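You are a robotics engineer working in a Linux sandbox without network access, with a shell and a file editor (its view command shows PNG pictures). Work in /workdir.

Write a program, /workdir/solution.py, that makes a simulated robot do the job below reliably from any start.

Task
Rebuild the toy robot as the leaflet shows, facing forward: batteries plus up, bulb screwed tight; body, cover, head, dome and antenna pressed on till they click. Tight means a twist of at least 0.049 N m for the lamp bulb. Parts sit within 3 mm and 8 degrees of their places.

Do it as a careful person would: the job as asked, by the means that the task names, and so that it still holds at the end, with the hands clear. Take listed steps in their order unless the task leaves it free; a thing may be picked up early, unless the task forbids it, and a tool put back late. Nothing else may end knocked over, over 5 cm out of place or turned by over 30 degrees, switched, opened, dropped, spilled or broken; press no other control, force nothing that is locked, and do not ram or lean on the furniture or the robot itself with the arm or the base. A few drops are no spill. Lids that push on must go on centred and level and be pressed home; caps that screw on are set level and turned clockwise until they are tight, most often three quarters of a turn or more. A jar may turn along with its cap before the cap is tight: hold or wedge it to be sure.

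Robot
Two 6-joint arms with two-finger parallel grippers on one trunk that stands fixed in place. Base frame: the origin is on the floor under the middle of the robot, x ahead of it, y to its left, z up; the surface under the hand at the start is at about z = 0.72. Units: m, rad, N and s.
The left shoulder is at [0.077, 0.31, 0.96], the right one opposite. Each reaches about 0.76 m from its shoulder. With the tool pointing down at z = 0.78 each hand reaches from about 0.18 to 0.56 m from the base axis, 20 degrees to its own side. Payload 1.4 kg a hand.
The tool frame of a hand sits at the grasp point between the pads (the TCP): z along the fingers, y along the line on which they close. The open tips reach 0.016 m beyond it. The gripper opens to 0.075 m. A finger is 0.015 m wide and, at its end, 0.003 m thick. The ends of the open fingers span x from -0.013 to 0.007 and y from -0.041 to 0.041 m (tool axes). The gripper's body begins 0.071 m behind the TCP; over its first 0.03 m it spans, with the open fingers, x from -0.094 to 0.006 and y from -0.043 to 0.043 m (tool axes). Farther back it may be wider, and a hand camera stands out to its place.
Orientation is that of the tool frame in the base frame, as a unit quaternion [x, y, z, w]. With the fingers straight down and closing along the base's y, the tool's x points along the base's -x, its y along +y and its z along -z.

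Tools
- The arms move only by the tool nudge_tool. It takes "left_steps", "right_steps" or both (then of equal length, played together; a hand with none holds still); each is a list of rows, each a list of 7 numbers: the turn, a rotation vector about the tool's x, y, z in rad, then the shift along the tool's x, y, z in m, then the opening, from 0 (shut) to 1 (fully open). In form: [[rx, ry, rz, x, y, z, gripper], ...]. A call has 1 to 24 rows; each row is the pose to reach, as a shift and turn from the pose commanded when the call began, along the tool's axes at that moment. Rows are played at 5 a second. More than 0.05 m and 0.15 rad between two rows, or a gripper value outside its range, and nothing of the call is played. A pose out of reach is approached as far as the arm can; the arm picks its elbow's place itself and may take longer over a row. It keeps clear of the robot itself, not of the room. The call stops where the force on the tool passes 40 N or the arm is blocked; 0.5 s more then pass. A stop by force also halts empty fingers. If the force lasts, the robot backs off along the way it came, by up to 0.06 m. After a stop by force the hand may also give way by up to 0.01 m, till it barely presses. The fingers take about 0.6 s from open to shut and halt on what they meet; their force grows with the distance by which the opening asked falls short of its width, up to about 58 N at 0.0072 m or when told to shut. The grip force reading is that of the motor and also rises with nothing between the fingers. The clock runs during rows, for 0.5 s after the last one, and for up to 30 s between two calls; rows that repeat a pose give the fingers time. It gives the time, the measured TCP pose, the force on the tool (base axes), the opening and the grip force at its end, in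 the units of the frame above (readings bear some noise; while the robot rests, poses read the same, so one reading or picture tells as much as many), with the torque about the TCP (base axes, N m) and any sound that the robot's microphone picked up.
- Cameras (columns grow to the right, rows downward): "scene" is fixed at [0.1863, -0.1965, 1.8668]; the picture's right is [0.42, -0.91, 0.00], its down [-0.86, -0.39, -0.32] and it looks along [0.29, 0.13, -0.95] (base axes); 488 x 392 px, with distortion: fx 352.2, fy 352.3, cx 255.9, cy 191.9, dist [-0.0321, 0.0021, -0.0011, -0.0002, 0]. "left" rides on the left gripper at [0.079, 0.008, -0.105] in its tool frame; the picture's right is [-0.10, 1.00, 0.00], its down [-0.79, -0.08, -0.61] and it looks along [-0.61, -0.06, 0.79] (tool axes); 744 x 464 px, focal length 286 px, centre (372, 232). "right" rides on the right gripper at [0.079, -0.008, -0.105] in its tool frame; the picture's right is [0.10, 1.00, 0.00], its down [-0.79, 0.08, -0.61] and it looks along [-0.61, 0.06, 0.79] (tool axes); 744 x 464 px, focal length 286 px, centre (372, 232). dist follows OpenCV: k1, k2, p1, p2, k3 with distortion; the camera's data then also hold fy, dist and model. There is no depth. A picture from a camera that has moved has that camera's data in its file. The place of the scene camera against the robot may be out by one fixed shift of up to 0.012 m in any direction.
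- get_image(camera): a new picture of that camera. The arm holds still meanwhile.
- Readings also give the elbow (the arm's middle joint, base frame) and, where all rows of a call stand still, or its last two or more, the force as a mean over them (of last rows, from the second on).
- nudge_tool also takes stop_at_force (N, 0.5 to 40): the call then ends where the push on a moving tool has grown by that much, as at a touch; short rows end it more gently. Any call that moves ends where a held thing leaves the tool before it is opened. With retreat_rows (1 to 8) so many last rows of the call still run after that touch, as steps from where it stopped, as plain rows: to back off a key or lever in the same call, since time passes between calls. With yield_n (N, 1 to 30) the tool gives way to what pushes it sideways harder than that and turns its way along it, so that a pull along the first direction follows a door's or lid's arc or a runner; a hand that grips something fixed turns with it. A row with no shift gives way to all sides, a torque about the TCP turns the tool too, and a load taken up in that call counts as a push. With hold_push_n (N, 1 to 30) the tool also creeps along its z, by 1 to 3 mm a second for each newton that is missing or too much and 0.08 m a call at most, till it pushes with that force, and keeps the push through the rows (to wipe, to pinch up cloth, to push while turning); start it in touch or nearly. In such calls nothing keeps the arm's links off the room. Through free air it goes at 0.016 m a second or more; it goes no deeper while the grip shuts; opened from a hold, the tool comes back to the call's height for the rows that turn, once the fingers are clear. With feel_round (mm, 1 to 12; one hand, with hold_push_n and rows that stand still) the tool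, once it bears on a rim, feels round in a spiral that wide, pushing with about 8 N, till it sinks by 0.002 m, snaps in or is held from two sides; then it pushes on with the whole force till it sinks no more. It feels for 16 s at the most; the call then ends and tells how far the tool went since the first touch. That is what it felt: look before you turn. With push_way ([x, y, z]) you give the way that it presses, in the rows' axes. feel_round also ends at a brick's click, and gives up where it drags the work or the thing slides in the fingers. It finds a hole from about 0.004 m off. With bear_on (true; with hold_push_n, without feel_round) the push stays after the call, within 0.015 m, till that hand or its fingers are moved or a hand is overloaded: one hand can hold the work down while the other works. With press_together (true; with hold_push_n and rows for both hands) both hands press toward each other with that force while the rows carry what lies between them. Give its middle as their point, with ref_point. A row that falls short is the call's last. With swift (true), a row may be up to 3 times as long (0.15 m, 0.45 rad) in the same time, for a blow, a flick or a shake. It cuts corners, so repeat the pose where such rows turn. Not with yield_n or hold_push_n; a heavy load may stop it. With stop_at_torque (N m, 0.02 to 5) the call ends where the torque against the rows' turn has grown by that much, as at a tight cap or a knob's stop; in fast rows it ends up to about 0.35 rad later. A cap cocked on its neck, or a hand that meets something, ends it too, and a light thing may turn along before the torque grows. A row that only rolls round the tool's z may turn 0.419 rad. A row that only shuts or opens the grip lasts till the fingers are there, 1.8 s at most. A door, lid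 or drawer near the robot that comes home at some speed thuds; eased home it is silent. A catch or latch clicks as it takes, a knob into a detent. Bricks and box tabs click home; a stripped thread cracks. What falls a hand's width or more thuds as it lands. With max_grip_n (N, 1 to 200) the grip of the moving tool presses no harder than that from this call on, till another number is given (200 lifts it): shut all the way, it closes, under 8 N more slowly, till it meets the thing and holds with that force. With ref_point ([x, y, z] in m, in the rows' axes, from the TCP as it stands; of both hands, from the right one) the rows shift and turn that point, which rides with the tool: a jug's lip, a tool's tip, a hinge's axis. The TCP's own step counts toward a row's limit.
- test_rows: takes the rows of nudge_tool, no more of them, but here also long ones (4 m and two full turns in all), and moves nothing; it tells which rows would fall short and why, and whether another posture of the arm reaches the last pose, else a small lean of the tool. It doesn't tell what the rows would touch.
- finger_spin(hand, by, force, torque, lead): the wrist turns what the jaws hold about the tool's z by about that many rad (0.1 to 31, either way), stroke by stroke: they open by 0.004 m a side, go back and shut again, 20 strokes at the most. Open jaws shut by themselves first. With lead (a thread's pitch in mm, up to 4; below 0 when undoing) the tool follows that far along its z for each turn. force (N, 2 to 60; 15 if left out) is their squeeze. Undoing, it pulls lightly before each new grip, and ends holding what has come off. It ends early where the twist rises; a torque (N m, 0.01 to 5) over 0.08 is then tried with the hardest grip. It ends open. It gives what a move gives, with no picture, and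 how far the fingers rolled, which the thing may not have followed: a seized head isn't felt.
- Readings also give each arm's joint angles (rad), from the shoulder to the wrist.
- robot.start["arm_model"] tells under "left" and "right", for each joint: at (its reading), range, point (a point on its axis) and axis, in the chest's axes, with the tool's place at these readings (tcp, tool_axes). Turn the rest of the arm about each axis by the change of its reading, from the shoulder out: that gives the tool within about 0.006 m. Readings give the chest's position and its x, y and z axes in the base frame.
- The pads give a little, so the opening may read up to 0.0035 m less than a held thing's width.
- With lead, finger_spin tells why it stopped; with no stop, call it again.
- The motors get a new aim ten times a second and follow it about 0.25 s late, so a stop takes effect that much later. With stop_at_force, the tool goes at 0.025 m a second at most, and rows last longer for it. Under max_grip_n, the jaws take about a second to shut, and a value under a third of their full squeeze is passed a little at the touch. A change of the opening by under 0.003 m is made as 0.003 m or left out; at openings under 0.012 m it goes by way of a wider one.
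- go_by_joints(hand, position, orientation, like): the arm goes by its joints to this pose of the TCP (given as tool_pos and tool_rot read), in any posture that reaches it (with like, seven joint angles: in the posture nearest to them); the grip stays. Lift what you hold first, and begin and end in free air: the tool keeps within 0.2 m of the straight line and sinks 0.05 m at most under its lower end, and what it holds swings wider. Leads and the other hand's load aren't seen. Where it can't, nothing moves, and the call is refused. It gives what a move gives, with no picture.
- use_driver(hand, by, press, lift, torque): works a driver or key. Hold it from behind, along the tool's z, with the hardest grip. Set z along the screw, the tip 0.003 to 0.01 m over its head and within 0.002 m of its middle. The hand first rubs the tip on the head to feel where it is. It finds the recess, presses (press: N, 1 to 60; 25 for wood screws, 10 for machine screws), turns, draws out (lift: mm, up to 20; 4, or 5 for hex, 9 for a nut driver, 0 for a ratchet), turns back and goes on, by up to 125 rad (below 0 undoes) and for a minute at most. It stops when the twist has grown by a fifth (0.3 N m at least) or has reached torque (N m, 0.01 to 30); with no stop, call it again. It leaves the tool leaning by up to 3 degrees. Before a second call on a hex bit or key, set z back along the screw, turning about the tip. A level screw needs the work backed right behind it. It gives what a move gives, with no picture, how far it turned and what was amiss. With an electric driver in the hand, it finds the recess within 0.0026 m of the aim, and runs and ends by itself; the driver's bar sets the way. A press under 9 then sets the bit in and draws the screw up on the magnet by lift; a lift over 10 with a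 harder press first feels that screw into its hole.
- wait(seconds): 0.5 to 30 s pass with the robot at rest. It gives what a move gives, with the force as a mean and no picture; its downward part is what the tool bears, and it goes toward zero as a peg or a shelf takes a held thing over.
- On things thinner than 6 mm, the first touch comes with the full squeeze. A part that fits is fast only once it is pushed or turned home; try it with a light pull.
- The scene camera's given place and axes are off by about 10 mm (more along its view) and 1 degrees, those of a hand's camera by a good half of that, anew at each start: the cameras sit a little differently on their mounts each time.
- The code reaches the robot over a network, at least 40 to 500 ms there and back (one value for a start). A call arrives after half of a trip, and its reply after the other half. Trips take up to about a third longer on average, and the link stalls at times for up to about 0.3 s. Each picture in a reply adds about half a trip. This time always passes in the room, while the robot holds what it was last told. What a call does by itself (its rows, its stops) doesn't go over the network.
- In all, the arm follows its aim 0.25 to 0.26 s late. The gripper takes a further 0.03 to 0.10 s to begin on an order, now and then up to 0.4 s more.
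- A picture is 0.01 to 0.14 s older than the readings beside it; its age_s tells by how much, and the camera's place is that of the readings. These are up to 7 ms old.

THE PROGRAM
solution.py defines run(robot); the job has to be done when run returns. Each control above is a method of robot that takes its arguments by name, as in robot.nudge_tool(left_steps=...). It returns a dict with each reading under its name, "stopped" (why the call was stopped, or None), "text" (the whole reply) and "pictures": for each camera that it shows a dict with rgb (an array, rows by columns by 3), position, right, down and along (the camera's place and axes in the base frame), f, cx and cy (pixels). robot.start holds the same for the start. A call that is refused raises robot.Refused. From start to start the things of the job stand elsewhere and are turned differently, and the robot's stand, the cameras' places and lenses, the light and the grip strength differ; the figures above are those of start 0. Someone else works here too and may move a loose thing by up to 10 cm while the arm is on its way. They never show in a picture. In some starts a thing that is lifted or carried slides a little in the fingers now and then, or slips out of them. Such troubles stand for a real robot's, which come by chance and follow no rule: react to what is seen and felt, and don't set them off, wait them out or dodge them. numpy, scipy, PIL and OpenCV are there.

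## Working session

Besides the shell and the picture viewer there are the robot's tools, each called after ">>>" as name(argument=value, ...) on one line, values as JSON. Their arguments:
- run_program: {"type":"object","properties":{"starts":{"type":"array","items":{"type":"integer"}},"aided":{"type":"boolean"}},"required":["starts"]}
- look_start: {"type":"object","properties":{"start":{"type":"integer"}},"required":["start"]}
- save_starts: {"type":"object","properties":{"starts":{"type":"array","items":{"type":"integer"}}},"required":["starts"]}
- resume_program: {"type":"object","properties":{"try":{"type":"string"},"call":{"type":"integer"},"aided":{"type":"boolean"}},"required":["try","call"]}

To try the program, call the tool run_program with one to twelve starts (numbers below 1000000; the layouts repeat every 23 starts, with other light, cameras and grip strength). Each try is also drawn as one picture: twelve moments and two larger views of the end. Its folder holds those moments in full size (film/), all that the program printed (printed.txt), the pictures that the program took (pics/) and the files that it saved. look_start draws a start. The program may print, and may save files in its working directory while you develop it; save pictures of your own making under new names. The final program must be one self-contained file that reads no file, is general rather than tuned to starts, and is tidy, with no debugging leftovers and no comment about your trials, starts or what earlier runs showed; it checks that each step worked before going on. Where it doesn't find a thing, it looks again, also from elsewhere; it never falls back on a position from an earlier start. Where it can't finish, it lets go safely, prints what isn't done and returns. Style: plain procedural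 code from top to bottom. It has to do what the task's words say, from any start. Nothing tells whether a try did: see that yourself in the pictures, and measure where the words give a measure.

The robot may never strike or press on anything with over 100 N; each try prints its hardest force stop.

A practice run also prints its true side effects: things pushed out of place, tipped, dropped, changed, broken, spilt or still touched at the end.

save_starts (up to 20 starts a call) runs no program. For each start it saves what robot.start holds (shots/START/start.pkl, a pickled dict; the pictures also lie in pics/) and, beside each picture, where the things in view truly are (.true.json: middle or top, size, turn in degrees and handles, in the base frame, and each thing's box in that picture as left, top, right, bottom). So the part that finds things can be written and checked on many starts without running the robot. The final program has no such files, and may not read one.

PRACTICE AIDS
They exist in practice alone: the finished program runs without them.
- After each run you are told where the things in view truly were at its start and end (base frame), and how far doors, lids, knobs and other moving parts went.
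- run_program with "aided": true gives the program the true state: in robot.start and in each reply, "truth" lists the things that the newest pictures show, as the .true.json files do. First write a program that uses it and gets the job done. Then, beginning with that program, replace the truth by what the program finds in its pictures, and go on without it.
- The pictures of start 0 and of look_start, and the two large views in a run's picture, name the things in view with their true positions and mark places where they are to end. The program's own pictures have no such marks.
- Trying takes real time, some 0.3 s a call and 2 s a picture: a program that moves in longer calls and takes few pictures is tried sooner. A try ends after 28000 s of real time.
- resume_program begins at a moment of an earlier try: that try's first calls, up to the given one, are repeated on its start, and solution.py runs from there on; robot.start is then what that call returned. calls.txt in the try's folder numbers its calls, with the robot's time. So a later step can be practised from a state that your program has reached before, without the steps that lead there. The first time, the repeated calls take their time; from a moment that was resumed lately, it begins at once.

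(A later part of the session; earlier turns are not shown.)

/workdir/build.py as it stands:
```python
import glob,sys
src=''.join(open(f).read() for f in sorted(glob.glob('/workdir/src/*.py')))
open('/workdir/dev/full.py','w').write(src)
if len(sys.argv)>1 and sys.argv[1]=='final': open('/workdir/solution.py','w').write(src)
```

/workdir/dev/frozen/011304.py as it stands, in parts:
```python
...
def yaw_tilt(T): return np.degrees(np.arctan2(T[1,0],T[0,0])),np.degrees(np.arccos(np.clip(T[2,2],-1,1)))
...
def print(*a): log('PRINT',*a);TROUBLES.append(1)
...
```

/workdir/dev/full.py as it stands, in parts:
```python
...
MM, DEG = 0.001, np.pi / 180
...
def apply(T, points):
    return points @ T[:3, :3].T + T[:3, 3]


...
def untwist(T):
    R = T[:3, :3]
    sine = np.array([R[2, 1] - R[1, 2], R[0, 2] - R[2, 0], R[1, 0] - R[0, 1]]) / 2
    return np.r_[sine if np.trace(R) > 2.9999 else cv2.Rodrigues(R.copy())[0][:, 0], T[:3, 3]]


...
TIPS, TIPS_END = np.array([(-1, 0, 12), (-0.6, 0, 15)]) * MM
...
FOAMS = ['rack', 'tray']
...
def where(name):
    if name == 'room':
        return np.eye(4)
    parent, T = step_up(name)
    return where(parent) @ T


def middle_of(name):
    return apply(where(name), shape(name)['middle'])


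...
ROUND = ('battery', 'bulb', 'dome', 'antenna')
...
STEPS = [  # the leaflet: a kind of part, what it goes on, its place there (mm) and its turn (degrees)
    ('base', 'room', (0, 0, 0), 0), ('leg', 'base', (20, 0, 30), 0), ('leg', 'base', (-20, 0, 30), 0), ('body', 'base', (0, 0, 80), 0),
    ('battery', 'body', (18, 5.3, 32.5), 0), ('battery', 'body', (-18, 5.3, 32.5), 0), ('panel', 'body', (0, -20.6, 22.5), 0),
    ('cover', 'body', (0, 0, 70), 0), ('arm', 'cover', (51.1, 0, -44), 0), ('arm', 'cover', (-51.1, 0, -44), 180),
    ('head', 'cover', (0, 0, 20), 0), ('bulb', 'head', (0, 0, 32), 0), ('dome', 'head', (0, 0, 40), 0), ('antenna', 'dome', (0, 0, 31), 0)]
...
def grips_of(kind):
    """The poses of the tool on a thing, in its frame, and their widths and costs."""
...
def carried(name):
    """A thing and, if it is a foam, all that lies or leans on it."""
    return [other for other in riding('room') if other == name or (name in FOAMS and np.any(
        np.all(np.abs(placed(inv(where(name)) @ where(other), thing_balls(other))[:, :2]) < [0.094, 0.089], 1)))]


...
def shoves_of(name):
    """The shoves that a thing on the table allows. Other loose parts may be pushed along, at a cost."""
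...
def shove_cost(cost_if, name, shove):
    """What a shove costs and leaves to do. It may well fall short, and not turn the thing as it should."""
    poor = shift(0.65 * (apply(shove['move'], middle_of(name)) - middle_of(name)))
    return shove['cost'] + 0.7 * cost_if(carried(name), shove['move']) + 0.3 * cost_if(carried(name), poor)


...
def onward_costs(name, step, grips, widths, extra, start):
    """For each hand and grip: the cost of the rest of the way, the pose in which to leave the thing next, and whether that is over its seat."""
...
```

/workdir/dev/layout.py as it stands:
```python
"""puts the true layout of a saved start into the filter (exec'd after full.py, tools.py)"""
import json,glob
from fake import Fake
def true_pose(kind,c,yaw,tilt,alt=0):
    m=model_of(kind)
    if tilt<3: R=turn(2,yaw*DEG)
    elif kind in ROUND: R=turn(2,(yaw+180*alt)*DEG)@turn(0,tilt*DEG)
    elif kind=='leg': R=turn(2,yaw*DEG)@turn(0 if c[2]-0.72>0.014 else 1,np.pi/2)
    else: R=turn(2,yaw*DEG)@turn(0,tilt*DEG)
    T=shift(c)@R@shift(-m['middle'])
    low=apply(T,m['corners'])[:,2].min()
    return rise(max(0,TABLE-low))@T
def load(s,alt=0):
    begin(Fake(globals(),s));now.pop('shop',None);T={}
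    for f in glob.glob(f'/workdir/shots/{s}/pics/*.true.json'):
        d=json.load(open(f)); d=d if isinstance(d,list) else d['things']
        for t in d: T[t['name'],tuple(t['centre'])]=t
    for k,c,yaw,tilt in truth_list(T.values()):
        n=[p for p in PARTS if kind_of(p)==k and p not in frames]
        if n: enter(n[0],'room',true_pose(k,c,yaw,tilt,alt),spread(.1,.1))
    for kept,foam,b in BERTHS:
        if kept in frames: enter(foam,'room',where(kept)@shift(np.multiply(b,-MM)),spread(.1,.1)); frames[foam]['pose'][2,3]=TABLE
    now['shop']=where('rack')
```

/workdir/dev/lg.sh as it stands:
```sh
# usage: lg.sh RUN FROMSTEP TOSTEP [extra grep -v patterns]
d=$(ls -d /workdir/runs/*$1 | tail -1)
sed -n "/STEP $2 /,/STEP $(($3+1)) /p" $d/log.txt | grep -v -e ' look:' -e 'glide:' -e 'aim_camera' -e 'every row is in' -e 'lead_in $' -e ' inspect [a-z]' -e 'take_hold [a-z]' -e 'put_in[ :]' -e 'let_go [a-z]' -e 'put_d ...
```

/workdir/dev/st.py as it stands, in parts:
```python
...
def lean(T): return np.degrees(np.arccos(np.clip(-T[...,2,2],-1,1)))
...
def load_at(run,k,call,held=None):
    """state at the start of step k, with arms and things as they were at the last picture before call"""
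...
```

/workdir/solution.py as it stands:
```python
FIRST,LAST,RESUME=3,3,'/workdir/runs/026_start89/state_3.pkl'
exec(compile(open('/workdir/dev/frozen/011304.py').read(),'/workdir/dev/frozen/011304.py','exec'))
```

```bash
cd /workdir; cat src/i_skills.py
```

```text
# ---------------------------------------------------------------- Picking up and putting down

SQUEEZE = dict(base=45, body=40, cover=40, head=40, bulb=15, dome=20)  # N; 25 for the rest
PRESSED = 0.045  # how far below its place a hand is aimed when it presses hardest


def hands_for(point):
    """The hands in the order in which they suit for a look at a place."""
    return sorted(SIDE, key=lambda hand: bool(riding(hand)) - SIDE[hand] * point[1])


def look_at(points, distance, tilt, across=None):
    """Looks at a place with the hand that can. Gives that hand, and how well each thing showed."""
    for hand in hands_for(points.mean(0)):
        with contextlib.suppress(RuntimeError):
            aim_camera(hand, points, distance, tilt, across)
            return hand, look(hand)
    raise RuntimeError('no camera has a view of the place')


def doubt_of(name, frame='room'):
    """How far (m) a thing's outer points may be from where they are thought to be."""
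    A = adjoint(shift(-shape(name)['middle'])) @ relative(frame, name)[1]
    variance = np.diag(A @ now['P'] @ A.T)
    return np.sqrt(variance[3:].sum() + variance[:2 if kind_of(name) in ROUND else 3].sum() * shape(name)['radius'] ** 2)


def landmarks(name):
    return apply(where(name), shape(name)['middle'] + 1.1 * (thing_balls(name)[:60:4, :3] - shape(name)['middle']))


def line_of_sight(hand, point):
    return (point - where(hand + ' camera')[:3, 3]) * [1, 1, 0]


def inspect(name):
    """Looks at a loose thing from close by, and from other sides if that leaves a doubt. Tells whether it was there."""
    across, shown = None, False
    for _ in range(3):
        hand, scores = look_at(landmarks(name), 0.125 + shape(name)['radius'], 40, across)
        shown = shown or scores[name] > 0
        if trust_in(name) < 0.55:
            return False
        if shown and not frames[name].get('rivals') and doubt_of(name, hand) < 2.5 * MM and trust_in(name) > 0.7:
            break
        across = line_of_sight(hand, middle_of(name))
    if not shown:
        frames[name].update(trust=0, misses=1)
    return shown


def widest_opening(name, tool, width):
    """As wide an opening as there is room for round a thing."""
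    for opening in np.minimum(width + np.array([18, 12]) * MM, 75 * MM):
        balls = placed(np.array([tool, tool @ rise(-0.015)]), gripper_balls(round(opening / MM)))
        balls[..., 2] = np.maximum(balls[..., 2], TABLE + 0.006 + balls[..., 3])
        if gap_to_room(balls, [name]).min() > 2.5 * MM:
            return opening
    return opening_for(width)


def watch(hand, name):
    """Looks at a thing that the hand is about to touch, and at its neighbours. It must be where it was."""
    before = where(name)
    near = [other for other in known() if other != name and np.linalg.norm(middle_of(other) - middle_of(name)) < 0.13]
    if look(hand, [name] + near)[name] and frames[name]['misses'] and 'step' not in frames[name]:
        raise RuntimeError(f'the {kind_of(name)} is not where it was')
    moved = np.linalg.norm(apply(before, shape(name)['corners']) - apply(where(name), shape(name)['corners']), axis=1).max()
    if moved > 0.012 + 0.05 * shape(name)['radius']:
        raise RuntimeError(f'the {kind_of(name)} has moved')


def surround(name, hand, grip, width):
    """Gets the open jaws round a thing. Where they have little room, they try a little to either side too."""
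    kind, opening = kind_of(name), widest_opening(name, where(name) @ grip, width)
    claim(hand, where(name) @ grip, rise(-PRESSED * ('step' in frames[name] and kind != 'bulb')) @ where(name) @ grip)
    go(hand, joints_for(hand, where(name) @ grip @ rise(-back_of(kind, grip))), opening)
    watch(hand, name)
    slack, depth = (opening - width) / 2 / MM, depth_of(kind, grip)
    for aside in (0, 1.3, -1.3)[:3 if slack < 5 else 1]:
        before = grip @ shift([0, aside * MM, -depth - 0.003])
        bring(hand, where(name) @ before, TIPS, 3, 0.45 * slack, 2)
        if slack < 5:
            watch(hand, name)
            bring(hand, where(name) @ before, TIPS, 2.5, 0.3 * slack, 3)
            bring(hand, where(name) @ before @ rise(min(depth, 0.005)), TIPS, 2.5, 0.45 * slack, 2)
        glide(hand, where(name) @ grip, 0.004)
        if np.linalg.norm(miss_of(hand, where(name) @ grip, TIPS)[3:]) < 0.007:
            return bring(hand, where(name) @ grip, TIPS, 4, [2, 2, 1.2 if kind in SLIM else 2.5], 2)
        glide(hand, where(name) @ grip @ rise(-depth - 0.012), 0.005)
        touch(name, 3)
        watch(hand, name)
    raise RuntimeError(f'the fingers did not get round the {kind}')


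def touch(name, amount):
    """A thing, or the toy that it is on, may have moved by about so many mm and degrees."""
    mover, moved = might_move(name)
    loosen(mover, moved * (amount / 5) ** 2)


def take_hold(name, hand, grip, width):
    """Shuts the jaws on a thing."""
    surround(name, hand, grip, width)
    opening = arms[hand]['opening']
    set_jaws(hand, 0, max_grip_n=SQUEEZE.get(kind_of(name), 25))
    if not -min(4.5 * MM, 0.75 * width) < arms[hand]['width'] - width < 2.5 * MM:
        set_jaws(hand, opening)
        frames[name]['resting'] = False
        disturb(name, 15, 6)
        raise RuntimeError(f'the jaws did not shut squarely on the {kind_of(name)}')
    disturb(name, 3, 1.5)
    move_onto(hand, name)
    frames[name].update(width=arms[hand]['width'], resting=False, fumbles=0)
    assume(hand, name, inv(grip), apply(grip, TIPS), [1, 1e3, 1.5], [1e3, 0.3, 1e3])


def has_slipped(name):
    return arms[frames[name]['on']]['width'] < max(frames[name]['width'] - 3.5 * MM, 0.4 * frames[name]['width'])


def sight_held(name, views, doubted=False):
    """Measures how a thing sits in the jaws. It must be there, and about as it was."""
    kind, before = kind_of(name), frames[name]['pose']
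    if has_slipped(name):
        raise RuntimeError(f'the {kind} has slipped from the jaws')
    score = sight_part(name, views, doubted)
    if frames[name]['misses']:
        frames[name]['pose'] = before
        raise RuntimeError(f'the {kind} cannot be made out in the jaws')
    change = untwist(shift(-TIPS) @ frames[name]['pose'] @ inv(before) @ shift(TIPS))
    if np.linalg.norm(change[:3]) > 22 * DEG or np.linalg.norm(change[3:]) > 0.012:
        raise RuntimeError(f'the {kind} sits another way in the jaws')
    return score


def check_hold(name):
    """Looks at a held thing afresh, for it may have slid."""
    hand = frames[name]['on']
    loosen(name, play_in_jaws(name, 2, 1.3))
    return sight_held(name, {hand: take_view(hand)})


def is_lifted(foam, hand):
    """Whether a picture shows a foam raised off the table."""
    model, (T, _) = shape(foam), relative(hand + ' camera', foam)
    found = fit_near(take_view(hand), model, T, spread_about(where(foam), model['middle'], 4, 6), screens_round(hand, foam))
    lift = apply(where(hand + ' camera') @ found['pose'], model['corners']) - apply(where(foam), model['corners'])
    return found['score'] > SURE and found['shown'] > 50 and lift[:, 2].max() > 7 * MM


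def pick(name, move):
    """Takes a thing and lifts it. If it jams in its foam, it is let go again."""
    hand, foams = move['hand'], [foam for foam in FOAMS if foam in frames and is_sunk(name) and name in carried(foam)]
    frames[name]['fumbles'] += 1
    relabel(name, move['turn'])
    frames[name]['rivals'] = [(inv(move['turn']) @ S @ move['turn'], lag) for S, lag in frames[name].get('rivals') or []]
    take_hold(name, hand, move['grip'], move['width'])
    frames[name]['taken'] = where(hand)
    above = rise(max(LIFT, frames[name].pop('lift', 0))) @ where(hand)
    glide(hand, above, 0.005)
    if miss_of(hand, above, TIPS)[5] > 0.007:
        dip(hand, TIPS, -miss_of(hand, above, TIPS)[5])
    if any(miss_of(hand, above, TIPS)[5] > 0.012 or is_lifted(foam, hand) for foam in foams):
        glide(hand, frames[name]['taken'], 0.004)
        let_go(name)
        raise RuntimeError(f'the {kind_of(name)} is jammed in its foam')
    check_hold(name)


def let_go(name, parent='room'):
    """Opens the jaws and draws the hand back."""
    hand = frames[name]['on']
    move_onto(parent, name)
    open_up(hand, name, frames[name]['width'])


def open_up(hand, name, width):
    relax(hand)
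    set_jaws(hand, min(widest_opening(name, where(hand), width + 1 * MM), width + 13 * MM))
    disturb(name, 3, 1.5)
    draw_back(hand, back_of(kind_of(name), inv(where(name)) @ where(hand)))


def draw_back(hand, back=0.035):
    """Takes the hand back along its fingers, or as near to that as it can go."""
    tool = where(hand)
    for T in (tool @ rise(-back), rise(0.4 * back) @ tool @ rise(-0.6 * back), rise(back) @ tool):
        if leeway(joints_for(hand, T)) > 0:
            return glide(hand, T, 0.006)


def put_down(name, target):
    hand = frames[name]['on']
    claim(hand, target @ inv(frames[name]['pose']))
    go(hand, joints_for(hand, rise(0.022) @ target @ inv(frames[name]['pose'])))
    check_hold(name)
    glide(hand, rise(-0.002) @ target @ inv(frames[name]['pose']), 0.004)
    let_go(name)
    look(hand)


def put_back(name):
    """Lets a held thing go where it was taken."""
    hand, tool = frames[name]['on'], frames[name]['taken']
    claim(hand, tool)
    go(hand, joints_for(hand, rise(LIFT) @ tool))
    bring(hand, rise(0.018) @ tool, TIPS, 2, 0.7, 3)
    glide(hand, tool, 0.003)
    let_go(name)
    disturb(name, 8, 5)
    look(hand)


def shove(name, hand, grip, width, way, travel, move, met, **_):
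    """Pushes a thing along the table with the shut fingers, or pulls it in a grip."""
    if width > 0:
        surround(name, hand, grip, width)
        set_jaws(hand, 0, max_grip_n=25)
    else:
        claim(hand, where(name) @ grip, shift(way * travel) @ where(name) @ grip)
        go(hand, joints_for(hand, where(name) @ grip @ rise(-back_of(kind_of(name), grip))), 0)
        watch(hand, name)
        bring(hand, where(name) @ grip, TIPS_END, 4, 1.8, 2)
    start, middle = where(name) @ grip, middle_of(name)
    push_along(hand, shift(way * (travel + 2 * MM)) @ start, way)
    share = np.clip(miss_of(hand, start, TIPS_END)[3:] @ -way / travel, 0, 1)
    move = shift(middle) @ twist(share * untwist(shift(-middle) @ move @ shift(middle))) @ shift(-middle)
    frames[name].setdefault('origin', middle)
    for other in carried(name) + met:
        frames[other].update(pose=move @ frames[other]['pose'], resting=False, fumbles=0)
        disturb(other, [2, 2, 7], [7, 7, 2])
    if width > 0:
        set_jaws(hand, width + 0.018)
    else:
        glide(hand, shift(-0.008 * way) @ where(hand), 0.005)
    draw_back(hand, 0.05)
    look(hand)
    inspect(name)


# ---------------------------------------------------------------- Putting parts in and making them fast

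TIGHT = 0.07  # N m; well over the twist that makes the bulb tight
ASIDES = [[(0, 0)] * 3, [(0, 0), (0.7, 0), (-0.7, 0), (0, 0.7), (0, -0.7)], [(0, 0), (1, 1), (-1, -1), (1, -1), (-1, 1)]]  # mm


def foot_of(kind):
    """The point of a part that meets its seat first."""
    return np.array([0, 0, 0.064 - ENTRY['arm'] * MM if kind == 'arm' else 0])


def off_seat(name, step):
    """The turn (rad) and the shift of its foot (m) by which a part is off its seat, in the seat's axes."""
    T, foot = inv(seat_of(step)) @ relative(step[1], name)[0], foot_of(step[0])
    tilt = np.r_[np.cross([0, 0, 1], T[:3, 2])[:2], 0] if step[0] in ROUND and T[2, 2] > 0 else untwist(T)[:3]
    return np.r_[tilt, apply(T, foot) - foot]


def look_at_toy(name, step, doubted=False):
    """Both cameras look at the toy and a part for it, first the one that did not bring the part. Gives how well the part showed."""
    views = {hand: take_view(hand) for hand in (OTHER[now['worker']], now['worker'])}
    touch('base', 0.25)
    scores = [(other, sight(view, hand, other)) for hand, view in views.items() for other in known() if frames[other].get('home')]
    seen = [score for other, score in scores if score and kind_of(other) in ('base', 'body', 'cover', 'head')]
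    if 0 < max(seen, default=0) < 0.45:
        frames['base']['lost'] = True
        raise RuntimeError('the toy is not where it was')
    if frames[name]['on'] not in SIDE:
        return sight_part(name, views, doubted)
    loosen(name, play_in_jaws(name, 0.3, 0.15))
    return sight_held(name, views, doubted)


def watch_from_aside(hand, step, watcher, beside):
    """Aims a camera at the mouth of a seat, across another camera's line of sight and clear of the other arm."""
    mouth = apply(where(step[1]) @ seat_of(step), foot_of(step[0])) + [0, 0, ENTRY[step[0]] * MM]
    ring = mouth + [(x, y, z) for x, y in ((0.012, 0), (-0.012, 0), (0, 0.012), (0, -0.012)) for z in (0.002, 0.014)]
    if arms[hand]['opening'] > 0.01:
        set_jaws(hand, 0.004)
    aim_camera(hand, ring, 0.14, 60, line_of_sight(watcher, mouth), beside)


def line_up(name, step, height, aside=(0, 0)):
    """Brings a part just over its seat, where a dip of the shoulder will lead it in."""
    hand, kind, off = frames[name]['on'], step[0], off_seat(name, step)
    if np.linalg.norm(off[:3]) > 35 * DEG or np.linalg.norm(off[3:5]) > 0.035:
        raise RuntimeError(f'the {kind} is far from its seat')
    point = apply(frames[name]['pose'], foot_of(kind))
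    slant = point_rates(hand, point)[3:, 1]
    over = slant / slant[2] * height + np.array([*aside, ENTRY[kind]]) * MM
    fine, tries = (1.0, 3) if height > 3 * MM else (0.5 if kind in ('leg', 'body', 'head') else 0.3, 4)
    bring(hand, shift(over) @ where(step[1]) @ seat_of(step) @ inv(frames[name]['pose']), point,
          [1.3, 1.3, 6 if kind in ROUND else 0.6 if kind in ('panel', 'cover') else 1.2], [fine, fine, 1.3], tries)


def lead_in(name, step, asides):
    """Gets a part's foot into its seat, trying round about if it lands on the rim. Tells whether it is in."""
    hand, kind, entry = frames[name]['on'], step[0], ENTRY[step[0]] * MM
    line_up(name, step, 4 * MM)
    look_at_toy(name, step)
    for aside in asides:
        line_up(name, step, 2.2 * MM, aside)
        point = apply(frames[name]['pose'], foot_of(kind))
        dip(hand, point, off_seat(name, step)[5] - entry + min(entry, 5 * MM) + 1 * MM)
        look_at_toy(name, step)
        if entry - 3 * MM < off_seat(name, step)[5] < entry + 1.5 * MM:
            press(hand, point, 3.0 if where(hand)[2, 2] < -0.8 else 2.0, 0.6)
            relax(hand)
            look_at_toy(name, step)
        height = off_seat(name, step)[5]
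        if height < IN[kind] * MM or height > entry + 3 * MM:
            return height < entry
        dip(hand, point, height - entry - 2.2 * MM)
    return False


def press_home(hand, point):
    """Presses harder and harder till there is a click."""
    with contextlib.suppress(RuntimeError):
        for force in (6, 11, 15, 18, 21, 24, 27, 30):
            if not now['clicked']:
                press(hand, point, force, 0.5 * (force > 20))
    relax(hand)


def lower_in(name, step, height):
    """Takes a part that has entered down its seat. Tells whether it may be let go."""
    hand, kind = frames[name]['on'], step[0]
    point, upright = apply(frames[name]['pose'], foot_of(kind)), where(hand)[2, 2] < -np.cos(32 * DEG)
    if kind in PRESSED_HELD and upright:
        press_home(hand, point)
        if not now['clicked']:
            look_at_toy(name, step)
        return now['clicked'] or off_seat(name, step)[5] < IN[kind] * MM
    for _ in range(2):
        glide(hand, where(step[1]) @ seat_of(step) @ rise(height - 1 * MM) @ inv(frames[name]['pose']), 0.003)
        if off_seat(name, step)[5] < height + (8 if kind in LET_GO else 4.6) * MM:
            break
        press(hand, point, 3.0 if upright else 2.0, 0.6)
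        relax(hand)
    return True


def put_in(name, step, target):
    """Puts a held part into its seat while the other camera watches, from another side after each failure."""
    hand, kind, seat = frames[name]['on'], step[0], where(step[1]) @ seat_of(step)
    height = apply(inv(seat) @ target, shape(name)['middle'])[2] - shape(name)['middle'][2]
    relabel(name, inv(target) @ seat @ rise(height))
    frames[name]['rivals'] = [] if kind == 'leg' else frames[name]['rivals']
    hovers = np.array([hover_of(kind, share) for share in (1, 0.8, 0.6, 0.45)])
    hover = hovers[np.argmax(np.minimum(leeway(joints_for(hand, seat @ hovers @ inv(frames[name]['pose']))), 0))]
    low, high = np.array([seat @ rise(height), seat @ hover]) @ inv(frames[name]['pose'])
    tools = [low, high, low @ rise(-back_of(kind, inv(frames[name]['pose'])))] + [rise(-PRESSED) @ low] * (kind in PRESSED_HELD)
    claim(hand, *tools)
    go(hand, joints_for(hand, high))
    check_hold(name)
    now['clicked'] = False
    for watcher, asides in zip([hand, OTHER[hand], OTHER[hand]], ASIDES):
        watch_from_aside(OTHER[hand], step, watcher, list(joints_for(hand, np.array(tools))))
        loosen(name, play_in_jaws(name, 1.5, 1.5))
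        look_at_toy(name, step, True)
        if lead_in(name, step, asides) and lower_in(name, step, height):
            break
        glide(hand, rise(hover[2, 3] - off_seat(name, step)[5]) @ where(hand), 0.004)
        touch(step[1], 1.5)
        disturb(step[1], [0.1, 0.1, 1], [0.4, 0.4, 0.1])
        look_at_toy(name, step)
    else:
        raise RuntimeError(f'the {kind} does not go in')
    frames[name].update(step=step, presses=0, reviews=0)
    let_go(name, step[1])
    if kind in LET_GO:
        enter(name, step[1], seat_of(step), spread(0.7, [0.3, 0.3, 2]))


def press_on_top(name, step):
    """Presses a part home with the tips of the shut fingers."""
    leans = np.array([0, 7, -7, 14, -14, 22, -22]) * DEG
    top = dict(body=0.07, head=0.04).get(step[0], shape(name)['corners'][:, 2].max())
    grips = rise(top) @ turn(2, np.arange(0, 360, 15) * DEG)[:, None] @ turn(1, np.pi + leans) @ shift(-TIPS_END)
    cost, hand, grip = easiest(name, grips.reshape(-1, 4, 4), -7 * MM, [rise(0.015)], np.tile(5 * np.abs(leans), 24))
    if cost == np.inf:
        raise RuntimeError(f'no hand can get on top of the {step[0]}')
    claim(hand, where(name) @ grip, rise(-PRESSED) @ where(name) @ grip)
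    go(hand, joints_for(hand, rise(0.015) @ where(name) @ grip), 0)
    watch(hand, name)
    bring(hand, rise(0.004) @ where(name) @ grip, TIPS_END, 3, [0.9, 0.9, 1.5], 3)
    dip(hand, TIPS_END, 7 * MM)
    press_home(hand, TIPS_END)
    glide(hand, rise(0.025) @ where(hand), 0.005)


def press_by_grip(name, step):
    """Grips a part from above where it stands and presses it home: hard if it has a catch, else lightly."""
    grips, widths, extra = (np.concatenate([column] * len(symmetries(step[0]))) for column in grips_of(step[0]))
    grips = np.repeat(symmetries(step[0]), len(grips_of(step[0])[0]), 0) @ grips
    lean = np.arccos(np.clip(-(where(name) @ grips)[:, 2, 2], -1, 1))
    choices = [(*easiest(name, grips[some], width, [rise(-max(0, off_seat(name, step)[5]))], extra[some] + 3 * lean[some]), width)
               for width in np.unique(widths[lean < 33 * DEG]) for some in [(lean < 33 * DEG) & (widths == width)]]
    cost, hand, grip, width = min(choices, key=lambda choice: choice[0], default=[np.inf] * 4)
    if cost == np.inf:
        raise RuntimeError(f'no hand can grip the {step[0]} from above')
    surround(name, hand, grip, width)
    set_jaws(hand, 0, max_grip_n=SQUEEZE.get(step[0], 40))
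    point = apply(inv(where(hand)) @ where(name), foot_of(step[0]))
    if step[0] in CLICKS:
        press_home(hand, point)
    else:
        press(hand, point, 6, 0.7)
    open_up(hand, name, width)


def askew(heading):
    """The turn (rad) that would give the toy this heading."""
    return untwist(turn(2, heading) @ inv(where('base')))[2]


def turn_toy(angle):
    """Grips the toy by its cover and turns it on the table, a little farther for the give in wrist and pads."""
    middle, (grips, widths, extra) = shift(middle_of('base')), grips_of('cover')
    moves = middle @ turn(2, np.linspace(0, angle + 3 * DEG * np.sign(angle), 20)[1:]) @ inv(middle)
    some = (widths == widths.max()) & (grips[:, 2, 2] < -0.85)
    ends = [leeway(joints_for(hand, moves[-1] @ where('cover') @ rise(0.03) @ grips[some])) for hand in SIDE]
    cost, hand, grip = easiest('cover', grips[some], widths.max(), [], extra[some] + np.where(np.array(ends) > 0.1, 0, np.inf))
    if cost == np.inf:
        raise RuntimeError('no hand can turn the toy')
    claim(hand, *moves[::6] @ where('cover') @ grip)
    surround('cover', hand, grip, widths.max())
    set_jaws(hand, 0, max_grip_n=SQUEEZE['cover'])
    held = inv(where(hand)) @ where('base')
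    try:
        follow(hand, joints_for(hand, moves @ where(hand)))
    finally:
        frames['base'].update(pose=where(hand) @ held, resting=False)
        disturb('base', [1, 1, 4], [3, 3, 1.5])
    open_up(hand, 'cover', widths.max())
    make_fast('cover', frames['cover']['step'])
    look(hand)
    inspect('base')


def twist_bulb(hand, name, angle):
    """Turns the bulb in the jaws clockwise. Tells whether its twist ended the stroke."""
    axis = shift(apply(where(hand), apply(inv(where(hand)), middle_of(name)) * [1, 0, 1]))
    turns = [turn(2, -part) @ rise(-min(2 * part, 1) * MM) for part in np.linspace(0, angle, 17)[1:]]
    try:
        follow(hand, joints_for(hand, axis @ np.array(turns) @ inv(axis) @ where(hand)), stop_at_torque=TIGHT)
    except RuntimeError as stop:
        if 'torque' not in str(stop) and 'twist' not in str(stop):
            raise
        return True
    return False


def screw_tight(name, step):
    """Turns the bulb stroke by stroke, with a grip that slips before it can strip the thread, till it twice resists. Tells whether it did."""
    half, width, leans = 0.9, 14.6 * MM, np.array([0, 6, -6, 12, -12]) * DEG
    rolls = where(name) @ turn(2, np.array([-half, half])) @ inv(where(name))
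    grips = rise(0.0195) @ turn(2, np.arange(0, 360, 15) * DEG)[:, None] @ turn(1, np.pi + leans) @ shift([1.5 * MM, 0, -0.011])
    cost, hand, grip = easiest(name, grips.reshape(-1, 4, 4), width, rolls, np.tile(6 * np.abs(leans), 24))
    if cost == np.inf:
        raise RuntimeError('no hand can turn the bulb')
    claim(hand, *(rolls @ where(name) @ grip))
    surround(name, hand, turn(2, half) @ grip, width)
    opening, stops = arms[hand]['opening'], 0
    for stroke in range(20):
        set_jaws(hand, 0, max_grip_n=12 + max(0, stroke - 13))
        if abs(arms[hand]['width'] - width) < 2.5 * MM:
            stops = (stops + 1) * twist_bulb(hand, name, 2 * half)
        set_jaws(hand, opening)
        disturb(name, 0.3, [0.2, 0.2, 0.7])
        if stops > 1:
            break
        reached = untwist(inv(where(name)) @ where(hand) @ inv(grip))[2]
        follow(hand, joints_for(hand, where(name) @ turn(2, np.linspace(reached, half, 15)[1:]) @ grip))
        look_at_toy(name, step)
        bring(hand, where(name) @ turn(2, half) @ grip, TIPS, 4, [1.2, 1.2, 1.5], 2)
    draw_back(hand)
    return stops > 1
```

```bash
cd /workdir; cat src/j_run.py; cat tmp/a.py; cat dev/st.py
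```

```text
# ---------------------------------------------------------------- The job

def troubles():
    return RuntimeError, LookupError, np.linalg.LinAlgError, now['robot'].Refused


def survey():
    for hand, swings in (('left', [0, -24]), ('right', [-15, 12])):
        for q in lookouts(hand, swings):
            with contextlib.suppress(RuntimeError):
                go(hand, q, 75 * MM)
                look(hand)
        with contextlib.suppress(RuntimeError):
            go(hand, home(hand))


def sighted(kind):
    """A loose part of a kind that is known and proves to be there, or None. One that has been moved already comes first, then the nearest."""
    for name in sorted(loose(kind), key=lambda name: (-frames[name].get('handled', 0), middle_of(name)[0])):
        if trust_in(name) and inspect(name):
            return name
    return None


def locate(kind):
    """Finds a loose part: where it was, else round about there, else anywhere on the table."""
    name = sighted(kind)
    places = [middle_of(other) * [1, 1, 0] for other in loose(kind)]
    grid = [np.array([x, y, 0]) for x in (0.28, 0.42, 0.56, 0.69) for y in np.arange(-0.5, 0.4, 0.14)]
    start = places[0] if places else np.array([0.55, 0.2 if kind in ('leg', 'battery', 'panel', 'body') else -0.3, 0])
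    for k, place in enumerate(places + sorted(grid, key=lambda place: np.linalg.norm(place - start))):
        if name:
            break
        with contextlib.suppress(RuntimeError):
            look_at(place + [(x, y, TABLE + 0.02) for x in (-0.04, 0.04) for y in (-0.04, 0.04)], 0.25 if k < len(places) else 0.19, 20)
            name = sighted(kind)
    if not name:
        raise LookupError(f'no {kind} is to be seen')
    return name


def make_way(name, step):
    """Sets a neighbour aside, or gives the thing or a foam a shove. Tells whether there was such a thing to do."""
    other, push = way_out(name, step) or (None, None)
    if push:
        shove(other, **push)
    elif other and inspect(other):
        move = plan(other, None)
        if move:
            pick(other, move)
            set_aside(other)
    frames[name].update(fumbles=0, handled=1)
    return other is not None


def set_aside(name):
    move = not frames[name]['misses'] and plan(name, None)
    if move:
        put_down(name, move['target'])
    else:
        put_back(name)


def advance(step):
    """Takes a part one move nearer to its seat."""
    kind, held = step[0], riding('left') + riding('right')
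    if frames.get('base', {}).get('lost'):
        frames['base'].pop('step', None)
        frames['base']['trust'] = 0
        frames[locate('base')].update(step=STEPS[0], lost=False)
    if held and (kind_of(held[0]) != kind or frames[held[0]]['misses']):
        return set_aside(held[0])
    if step in HEADINGS and not held and abs(askew(HEADINGS[step])) > 5 * DEG and now['turns'] < 3:
        now['turns'] += 1
        return turn_toy(askew(HEADINGS[step]))
    name = held[0] if held else locate(kind)
    if not held:
        move = plan(name, step)
        if (move is None or frames[name]['fumbles'] > 1) and make_way(name, step):
            return
        if move is None:
            raise RuntimeError(f'the {kind} cannot be gripped as it lies')
        pick(name, move)
    frames[name]['handled'] = 1
    move = plan(name, step)
    if move is None:
        set_aside(name)
    elif move['last'] and kind != 'base':
        put_in(name, step, move['target'])
    else:
        put_down(name, move['target'])
        if move['last']:
            frames[name]['step'] = step


def finish(name, step):
    """Checks a part that has been put in, and presses or screws it if it needs that. Tells whether it is home."""
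    kind, frame = step[0], frames[name]
    if kind == 'base':
        off = off_seat(name, step) if inspect(name) else np.ones(6)
        if np.abs(off[:3]).max() > 8 * DEG or np.abs(off[3:]).max() > 0.015:
            del frame['step']
        return 'step' in frame
    look_at_toy(name, step, kind in LET_GO or frame['reviews'] > 0)
    off = off_seat(name, step)
    if (kind in CLICKS and now['clicked']) or (frame.get('tight') and off[5] < 2 * MM):
        return True
    astray = frame['misses'] or np.abs(off[:3]).max() > 12 * DEG or np.abs(off[3:5]).max() > 4 * MM or off[5] > (ENTRY[kind] + 2) * MM
    if kind not in CLICKS + ('bulb',) and off[5] < 2.2 * MM and not astray:
        return True
    if frame['reviews'] < (2 if astray else kind in LET_GO):
        return review(name, step)
    if astray or frame['presses'] > 3:
        return unseat(name, step)
    frame.update(presses=frame['presses'] + 1, reviews=0)
    if kind == 'bulb':
        frame['tight'] = screw_tight(name, step)
    else:
        (press_on_top if kind in CLICKS and kind != 'antenna' else press_by_grip)(name, step)
        disturb(name, 1, [0.5, 0.5, 2 if kind in CLICKS else 5])
    return False


def review(name, step):
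    """Takes both cameras to new views of a part that does not seem to be in its seat."""
    frames[name]['reviews'] += 1
    for hand in (now['worker'], OTHER[now['worker']]):
        with contextlib.suppress(RuntimeError):
            watch_from_aside(hand, step, hand, [arms[OTHER[hand]]['q']])
    return False


def unseat(name, step):
    """Counts a part as loose again, unless a thread holds it."""
    if 'tight' in frames[name] and off_seat(name, step)[5] < 3 * MM:
        raise RuntimeError('the bulb does not get tight')
    frames[name]['lift'] = hover_of(step[0])[2, 3] - off_seat(name, step)[5]
    del frames[name]['step']
    move_onto('room', name)
    raise RuntimeError(f'the {step[0]} is not in its seat')


def make_fast(name, step):
    """From now on the part counts as a piece of the toy."""
    if step[0] != 'base':
        enter(name, step[1], seat_of(step), spread_about(np.eye(4), foot_of(step[0]), [0.4, 0.4, 1.2], [0.35, 0.35, 0.25]))
    frames[name].update(home=True, rivals=[])
    now['clicked'] = False


def recover():
    """After a mishap: forgets what has left the jaws, and backs the hands off."""
    for hand, arm in arms.items():
        for name in riding(hand):
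            if has_slipped(name):
                move_onto('room', name)
                frames[name].update(pose=rise(TABLE + 0.02 - middle_of(name)[2]) @ where(name), trust=0, best=0, misses=1)
        with contextlib.suppress(*troubles()):
            if not riding(hand) and arm['opening'] < arm['width'] - 1.5 * MM:
                set_jaws(hand, arm['width'] + 7 * MM)
            for k in range(3 if riding(hand) else 1):
                if gap_at(hand, arm['q'], False) < (0.02 if riding(hand) and not k else 0.008):
                    glide(hand, rise(LIFT) @ where(hand), 0.005) if riding(hand) else draw_back(hand)
    helper = OTHER[now['worker']]
    for hand in (helper, now['worker'], helper):
        with contextlib.suppress(*troubles()):
            if travel_of(arms[helper]['q'], home(helper)) > 0.03:
                go(hand, home(hand), beside=[])


def do_step(step):
    """Works at one step of the leaflet till it is done, or has failed too often."""
    now['failed'], now['turns'], mishaps = [], 0, 0
    for _ in range(30):
        now['trying'] = []
        try:
            name = next((name for name in known() if frames[name].get('step') == step), None)
            if name is None:
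                advance(step)
            elif finish(name, step):
                make_fast(name, step)
                return True
        except troubles() as trouble:
            print(f'Trouble: {trouble}.')
            now['failed'] += now['trying']
            mishaps += 6 if isinstance(trouble, LookupError) else 1
            recover()
            if mishaps > 11:
                break
    return False


def stand_clear():
    """Puts down whatever is held, or else lets it go just over the table, and takes both hands away."""
    for hand in SIDE:
        with contextlib.suppress(*troubles()):
            for name in riding(hand):
                set_aside(name)
        with contextlib.suppress(*troubles()):
            go(hand, home(hand))
            for name in riding(hand):
                with contextlib.suppress(RuntimeError):
                    glide(hand, rise(TABLE + 0.002 - placed(where(hand), hand_balls(hand))[:, 2].min()) @ where(hand), stop_at_force=12)
                let_go(name)
                go(hand, home(hand))


def run(robot):
    begin(robot)
    undone = STEPS
    try:
        for hand in SIDE:
            calibrate_camera(hand)
        survey()
        undone = list(itertools.dropwhile(do_step, STEPS))
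    except troubles() as trouble:
        print(f'Trouble: {trouble}.')
    stand_clear()
    print('Not done: ' + ', '.join(step[0] for step in undone) + '.' if undone else 'The toy robot is built.')
exec(open('dev/st.py').read())
for run,call in (('026_start89',194),('026_start89',215),('026_start89',276),('026_start77',168),('026_start77',207),('026_start77',250)):
  load_at(run,3,call);t=time.process_time()
  n='body';w=way_out(n,STEPS[3]);print(run,call,np.round(middle_of(n),3),np.round(yaw_tilt(where(n))),w and (w[0],w[1] and (np.round(w[1]['way'],2),round(w[1]['travel']*1e3),w[1]['hand'],round(lean(where(w[0])@w[1]['grip'])))),'cpu %.1f'%(time.process_time()-t))
exec(compile(open('/workdir/dev/full.py').read(),'/workdir/dev/full.py','exec'));exec(open('/workdir/dev/tools.py').read())
import glob
def lean(T): return np.degrees(np.arccos(np.clip(-T[...,2,2],-1,1)))
def load(run,k):
    d=sorted(glob.glob(f'/workdir/runs/*{run}'))[-1]
    c,n,a,f,e=pickle.load(open(f'{d}/state_{k}.pkl','rb'));now.clear();now.update(n,robot=None,reply={});arms.clear();arms.update(a);frames.clear();frames.update(f);errors.update(e);now['failed']=[];now['clicked']=False;[a.setdefault('trail',[]) for a in arms.values()]
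def gaps(balls,skip=()):
    out={n:round(float(np.min(gap_to(shape(n),where(n),balls)))*1e3,1) for n in known() if n not in skip}
    if 'shop' in now: out['shop']=round(float(np.min(gap_to(shape('shop'),now['shop'],balls)))*1e3,1)
    out['table']=round(float((balls[...,2]-balls[...,3]).min()-TABLE)*1e3,1)
    return {k:v for k,v in out.items() if v<29}
def load_at(run,k,call,held=None):
    """state at the start of step k, with arms and things as they were at the last picture before call"""
    load(run,k);d=sorted(glob.glob(f'/workdir/runs/*{run}'))[-1];REC,SNAP=pickle.load(open(d+'/rec.pkl','rb'))
    r=[r for r in REC if r[0]==call+1][0];c=max(k for k in SNAP if k<=call);W=SNAP[c][2]
    for h in SIDE: arms[h].update(aim=r[4][h][0],q=r[4][h][1],width=SNAP[c][3][h],opening=SNAP[c][3][h])
    for n in FOAMS+PARTS:
        if n in W:
            if n not in frames: enter(n,'room',W[n],spread(1,1))
            if held and n==held[0]: frames[n].update(on=held[1],pose=inv(W[held[1]])@W[n],width=arms[held[1]]['width'])
            else: frames[n]['pose']=inv(where(frames[n]['on']))@W[n]
def why(h,q):
    b=np.concatenate([placed(tool_at(h,q),hand_balls(h)),arm_balls(h,q)],-2);x,z=b[:,0]-b[:,3],b[:,2]-b[:,3]
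    return np.round(tool_at(h,q)[:3,3],3),gaps(b,riding(h)),'all %.1f'%(gap_to_room(b,riding(h))*1e3),'arm %.1f'%(gap_to_arm(OTHER[h],arms[OTHER[h]]['q'],b)*1e3)
def picture(run,call):
    d=sorted(glob.glob(f'/workdir/runs/*{run}'))[-1];REC,SNAP=pickle.load(open(d+'/rec.pkl','rb'))
    calls=[r[0] for r in REC if r[1]=='get_image'];files=sorted(glob.glob(d+'/pics/*.png'),key=lambda f:int(os.path.basename(f).split('_')[0]))[-len(calls):]
    rgb=np.ascontiguousarray(cv2.imread(files[calls.index(call)])[:,:,::-1]);h,v=SNAP[call][:2];g=wood_balance(rgb)
    return make_view(dict(rgb=rgb,f=v['f'],cx=v['centre'][0]+.5,cy=v['centre'][1]+.5),arms[h]['gain'] if g is None else g),h,rgb
```

```bash
cd /workdir; export OMP_NUM_THREADS=1 OPENBLAS_NUM_THREADS=1; python build.py >/dev/null; cat > tmp/b.py <<'E'
exec(open('dev/st.py').read())
import sys
for run,call in (('026_start89',194),('026_start77',168),('026_start112',194)):
  try: load_at(run,3,call)
  except Exception as e: print(run,e);continue
  n='body';step=STEPS[3];kind=n;grips,widths,extra=grips_of(kind)
  from_under = (np.abs((where(n) @ grips)[:, 2, 1]) > 0.7) & (kind not in ROUND)
  cost_if = functools.partial(grip_cost, n, onward_costs(n, step, grips, widths, extra, np.inf)[0] + np.where(from_under, np.inf, 0))
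  print(run,call,np.round(middle_of(n),3),np.round(yaw_tilt(where(n))),'now %.1f'%cost_if(), {f:(np.round(middle_of(f),3),np.round(yaw_tilt(where(f)))) for f in FOAMS})
  for s in shoves_of(n):
    d=apply(s['move'],middle_of(n))-middle_of(n)
    print('  way',np.round(s['way'][:2],2),'travel',round(s['travel']*1e3),s['hand'],'lean',round(lean(where(n)@s['grip'])),'z',round(apply(where(n)@s['grip'],TIPS_END)[2]*1e3),'d',np.round(d[:2]*1e3),'rot',round(untwist(s['move'])[2]/DEG),'c %.1f'%s['cost'],'after %.1f'%cost_if(carried(n),s['move']),'tot %.1f'%shove_cost(cost_if,n,s))
E
python tmp/b.py; bash dev/lg.sh 028_start89 191 260 2>/dev/null | head -5; ls runs | tail -5
```

```text
026_start89 194 [0.66 0.09 0.76] [-67.  75.] now 50.6 {'rack': (array([ 0.55, -0.28,  0.76]), array([-89.,   0.])), 'tray': (array([0.55, 0.14, 0.73]), array([-89.,   0.]))}
  way [ 0.39 -0.92] travel 28 left lean 20 z 751 d [  5. -12.] rot 13 c 0.0 after 6.3 tot 20.1
  way [ 0.39 -0.92] travel 48 left lean 20 z 751 d [ 13. -30.] rot 15 c 0.0 after 38.1 tot 43.1
  way [ 0.39 -0.92] travel 28 left lean 20 z 751 d [  8. -18.] rot -1 c 0.1 after 55.5 tot 54.9
  way [ 0.39 -0.92] travel 48 left lean 35 z 751 d [ 16. -37.] rot -2 c 0.1 after 60.7 tot 59.3
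  way [ 0.39 -0.92] travel 28 left lean 35 z 751 d [  5. -12.] rot -14 c 0.1 after 74.4 tot 67.9
  way [ 0.39 -0.92] travel 48 left lean 35 z 751 d [ 12. -29.] rot -15 c 0.1 after 80.8 tot 73.1
  way [0.92 0.39] travel 27 left lean 35 z 751 d [12.  5.] rot 13 c 0.1 after 33.9 tot 40.1
  way [0.92 0.39] travel 47 left lean 35 z 751 d [29. 13.] rot 15 c 0.1 after 38.3 tot 44.6
  way [0.92 0.39] travel 33 left lean 35 z 751 d [18.  8.] rot 0 c 0.1 after 58.6 tot 57.9
  way [0.92 0.39] travel 53 left lean 35 z 751 d [37. 16.] rot 0 c 0.1 after 66.9 tot 65.2
  way [0.92 0.39] travel 26 left lean 20 z 751 d [12.  5.] rot -13 c 0.0 after 77.5 tot 70.5
  way [0.92 0.39] travel 46 left lean 20 z 751 d [29. 13.] rot -15 c 0.0 after 81.6 tot 74.8
  way [-0.39  0.92] travel 29 right lean 60 z 751 d [-8. 18.] rot 1 c 0.4 after 40.4 tot 43.2
  way [-0.39  0.92] travel 49 right lean 60 z 751 d [-16.  37.] rot 2 c 0.4 after 6.7 tot 16.8
  way [-0.39  0.92] travel 26 left lean 48 z 751 d [-5. 12.] rot -13 c 0.3 after 69.2 tot 63.5
  way [-0.39  0.92] travel 46 left lean 48 z 751 d [-13.  30.] rot -15 c 0.3 after 68.0 tot 60.8
  way [-0.39  0.92] travel 50 left lean 60 z 778 d [-16.  37.] rot 15 c 0.4 after 5.6 tot 15.9
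  way [-0.39  0.92] travel 50 left lean 48 z 778 d [-18.  41.] rot 2 c 0.3 after 6.1 tot 15.1
  way [-0.39  0.92] travel 51 left lean 48 z 778 d [-16.  38.] rot -15 c 0.3 after 61.8 tot 55.0
  way [-0.92 -0.39] travel 53 left lean 48 z 768 d [-37. -16.] rot 15 c 0.3 after 5.3 tot 15.5
  way [-0.92 -0.39] travel 52 left lean 48 z 768 d [-41. -18.] rot 0 c 0.4 after 5.6 tot 15.7
026_start77 168 [0.6  0.09 0.76] [-95.  90.] now 42.7 {'rack': (array([ 0.5 , -0.29,  0.76]), array([-91.,   0.])), 'tray': (array([0.52, 0.13, 0.73]), array([-93.,   0.]))}
  way [ 1.   -0.09] travel 29 left lean 20 z 755 d [14. -1.] rot 13 c 0.0 after 6.4 tot 18.3
  way [ 1.   -0.09] travel 49 left lean 20 z 755 d [33. -3.] rot 15 c 0.0 after 36.4 tot 40.7
  way [ 1.   -0.09] travel 33 left lean 20 z 755 d [20. -2.] rot 0 c 0.0 after 50.2 tot 49.4
  way [ 1.   -0.09] travel 53 left lean 20 z 755 d [40. -4.] rot 0 c 0.0 after 58.0 tot 56.4
  way [ 1.   -0.09] travel 30 left lean 20 z 755 d [14. -1.] rot -13 c 0.0 after 6.6 tot 18.4
  way [ 1.   -0.09] travel 50 left lean 20 z 755 d [33. -3.] rot -15 c 0.0 after 37.9 tot 41.8
  way [0.09 1.  ] travel 26 right lean 35 z 755 d [ 1. 14.] rot 13 c 0.2 after 5.5 tot 17.4
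  way [0.09 1.  ] travel 46 left lean 35 z 755 d [ 3. 33.] rot 15 c 0.2 after 5.5 tot 18.1
  way [0.09 1.  ] travel 26 left lean 35 z 755 d [ 2. 20.] rot 0 c 0.1 after 46.5 tot 46.2
  way [0.09 1.  ] travel 46 left lean 35 z 755 d [ 4. 40.] rot 0 c 0.1 after 50.6 tot 49.9
  way [0.09 1.  ] travel 25 left lean 35 z 755 d [ 1. 14.] rot -13 c 0.1 after 6.5 tot 18.0
  way [0.09 1.  ] travel 45 left lean 35 z 755 d [ 3. 33.] rot -15 c 0.1 after 6.7 tot 18.9
  way [-1.    0.09] travel 50 left lean 35 z 776 d [-41.   4.] rot 15 c 0.1 after 5.5 tot 6.0
  way [-1.    0.09] travel 50 left lean 35 z 776 d [-45.   4.] rot 0 c 0.1 after 5.8 tot 6.1
  way [-1.    0.09] travel 50 left lean 35 z 776 d [-41.   4.] rot -15 c 0.1 after 6.5 tot 6.6
  way [-0.09 -1.  ] travel 26 left lean 20 z 755 d [ -1. -14.] rot 13 c 0.0 after 5.5 tot 16.2
  way [-0.09 -1.  ] travel 46 left lean 20 z 755 d [ -3. -33.] rot 15 c 0.0 after 5.5 tot 14.0
  way [-0.09 -1.  ] travel 26 left lean 20 z 755 d [ -2. -20.] rot 0 c 0.0 after 34.6 tot 36.4
  way [-0.09 -1.  ] travel 46 left lean 20 z 755 d [ -4. -40.] rot 0 c 0.0 after 7.0 tot 14.1
  way [-0.09 -1.  ] travel 25 left lean 20 z 755 d [ -1. -14.] rot -13 c 0.0 after 6.5 tot 16.9
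  way [-0.09 -1.  ] travel 45 left lean 20 z 755 d [ -3. -33.] rot -15 c 0.1 after 6.5 tot 14.6
026_start112 194 [0.68 0.05 0.76] [-63.  90.] now 44.4 {'rack': (array([ 0.55, -0.28,  0.76]), array([-89.,   0.])), 'tray': (array([0.55, 0.14, 0.73]), array([-89.,   0.]))}
  way [ 0.46 -0.89] travel 26 left lean 35 z 749 d [  6. -12.] rot 13 c 0.1 after 39.7 tot 42.0
  way [ 0.46 -0.89] travel 49 left lean 35 z 749 d [ 15. -29.] rot 15 c 0.1 after 44.1 tot 46.1
  way [ 0.46 -0.89] travel 29 left lean 35 z 749 d [  9. -18.] rot 0 c 0.1 after 49.8 tot 49.4
  way [ 0.46 -0.89] travel 49 left lean 35 z 749 d [ 18. -36.] rot 0 c 0.1 after 55.5 tot 54.4
  way [ 0.46 -0.89] travel 29 left lean 35 z 749 d [  6. -12.] rot -13 c 0.1 after 60.3 tot 56.4
  way [ 0.46 -0.89] travel 48 left lean 35 z 749 d [ 15. -29.] rot -15 c 0.2 after 63.4 tot 59.6
  way [0.89 0.46] travel 26 left lean 48 z 749 d [11.  6.] rot 14 c 0.3 after 34.8 tot 38.7
  way [0.89 0.46] travel 46 left lean 48 z 749 d [28. 14.] rot 15 c 0.3 after 44.3 tot 46.6
  way [0.89 0.46] travel 31 left lean 35 z 749 d [18.  9.] rot 0 c 0.1 after 50.9 tot 50.4
  way [0.89 0.46] travel 51 left lean 35 z 749 d [36. 18.] rot 0 c 0.1 after 57.8 tot 56.5
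  way [0.89 0.46] travel 28 left lean 35 z 749 d [11.  6.] rot -14 c 0.1 after 59.1 tot 55.6
  way [0.89 0.46] travel 46 left lean 35 z 749 d [28. 14.] rot -15 c 0.1 after 66.4 tot 61.9
  way [-0.46  0.89] travel 28 right lean 60 z 749 d [-9. 18.] rot 0 c 0.4 after 35.6 tot 37.6
  way [-0.46  0.89] travel 48 right lean 60 z 749 d [-18.  36.] rot 0 c 0.4 after 5.6 tot 6.3
  way [-0.46  0.89] travel 29 right lean 48 z 749 d [-6. 12.] rot -13 c 0.3 after 53.1 tot 50.1
  way [-0.46  0.89] travel 49 right lean 48 z 749 d [-15.  29.] rot -15 c 0.3 after 51.0 tot 46.0
  way [-0.46  0.89] travel 60 right lean 60 z 760 d [-19.  37.] rot 15 c 0.7 after 5.2 tot 6.3
  way [-0.46  0.89] travel 55 right lean 48 z 760 d [-21.  40.] rot 0 c 0.4 after 5.5 tot 6.1
  way [-0.46  0.89] travel 57 right lean 48 z 760 d [-19.  37.] rot -15 c 0.4 after 49.2 tot 36.8
  way [-0.89 -0.46] travel 53 left lean 60 z 781 d [-36. -18.] rot 15 c 0.4 after 5.2 tot 5.9
  way [-0.89 -0.46] travel 51 left lean 48 z 781 d [-40. -21.] rot 0 c 0.3 after 5.4 tot 5.8
  way [-0.89 -0.46] travel 54 left lean 60 z 781 d [-36. -18.] rot -15 c 0.7 after 45.3 tot 34.2
026_start89
026_start90
026_start92
027_start89
028_start89
```

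```bash
cd /workdir; python dev/plan_view.py 20 8 21 2>&1 | tail -3
```

```text
(no output)
```

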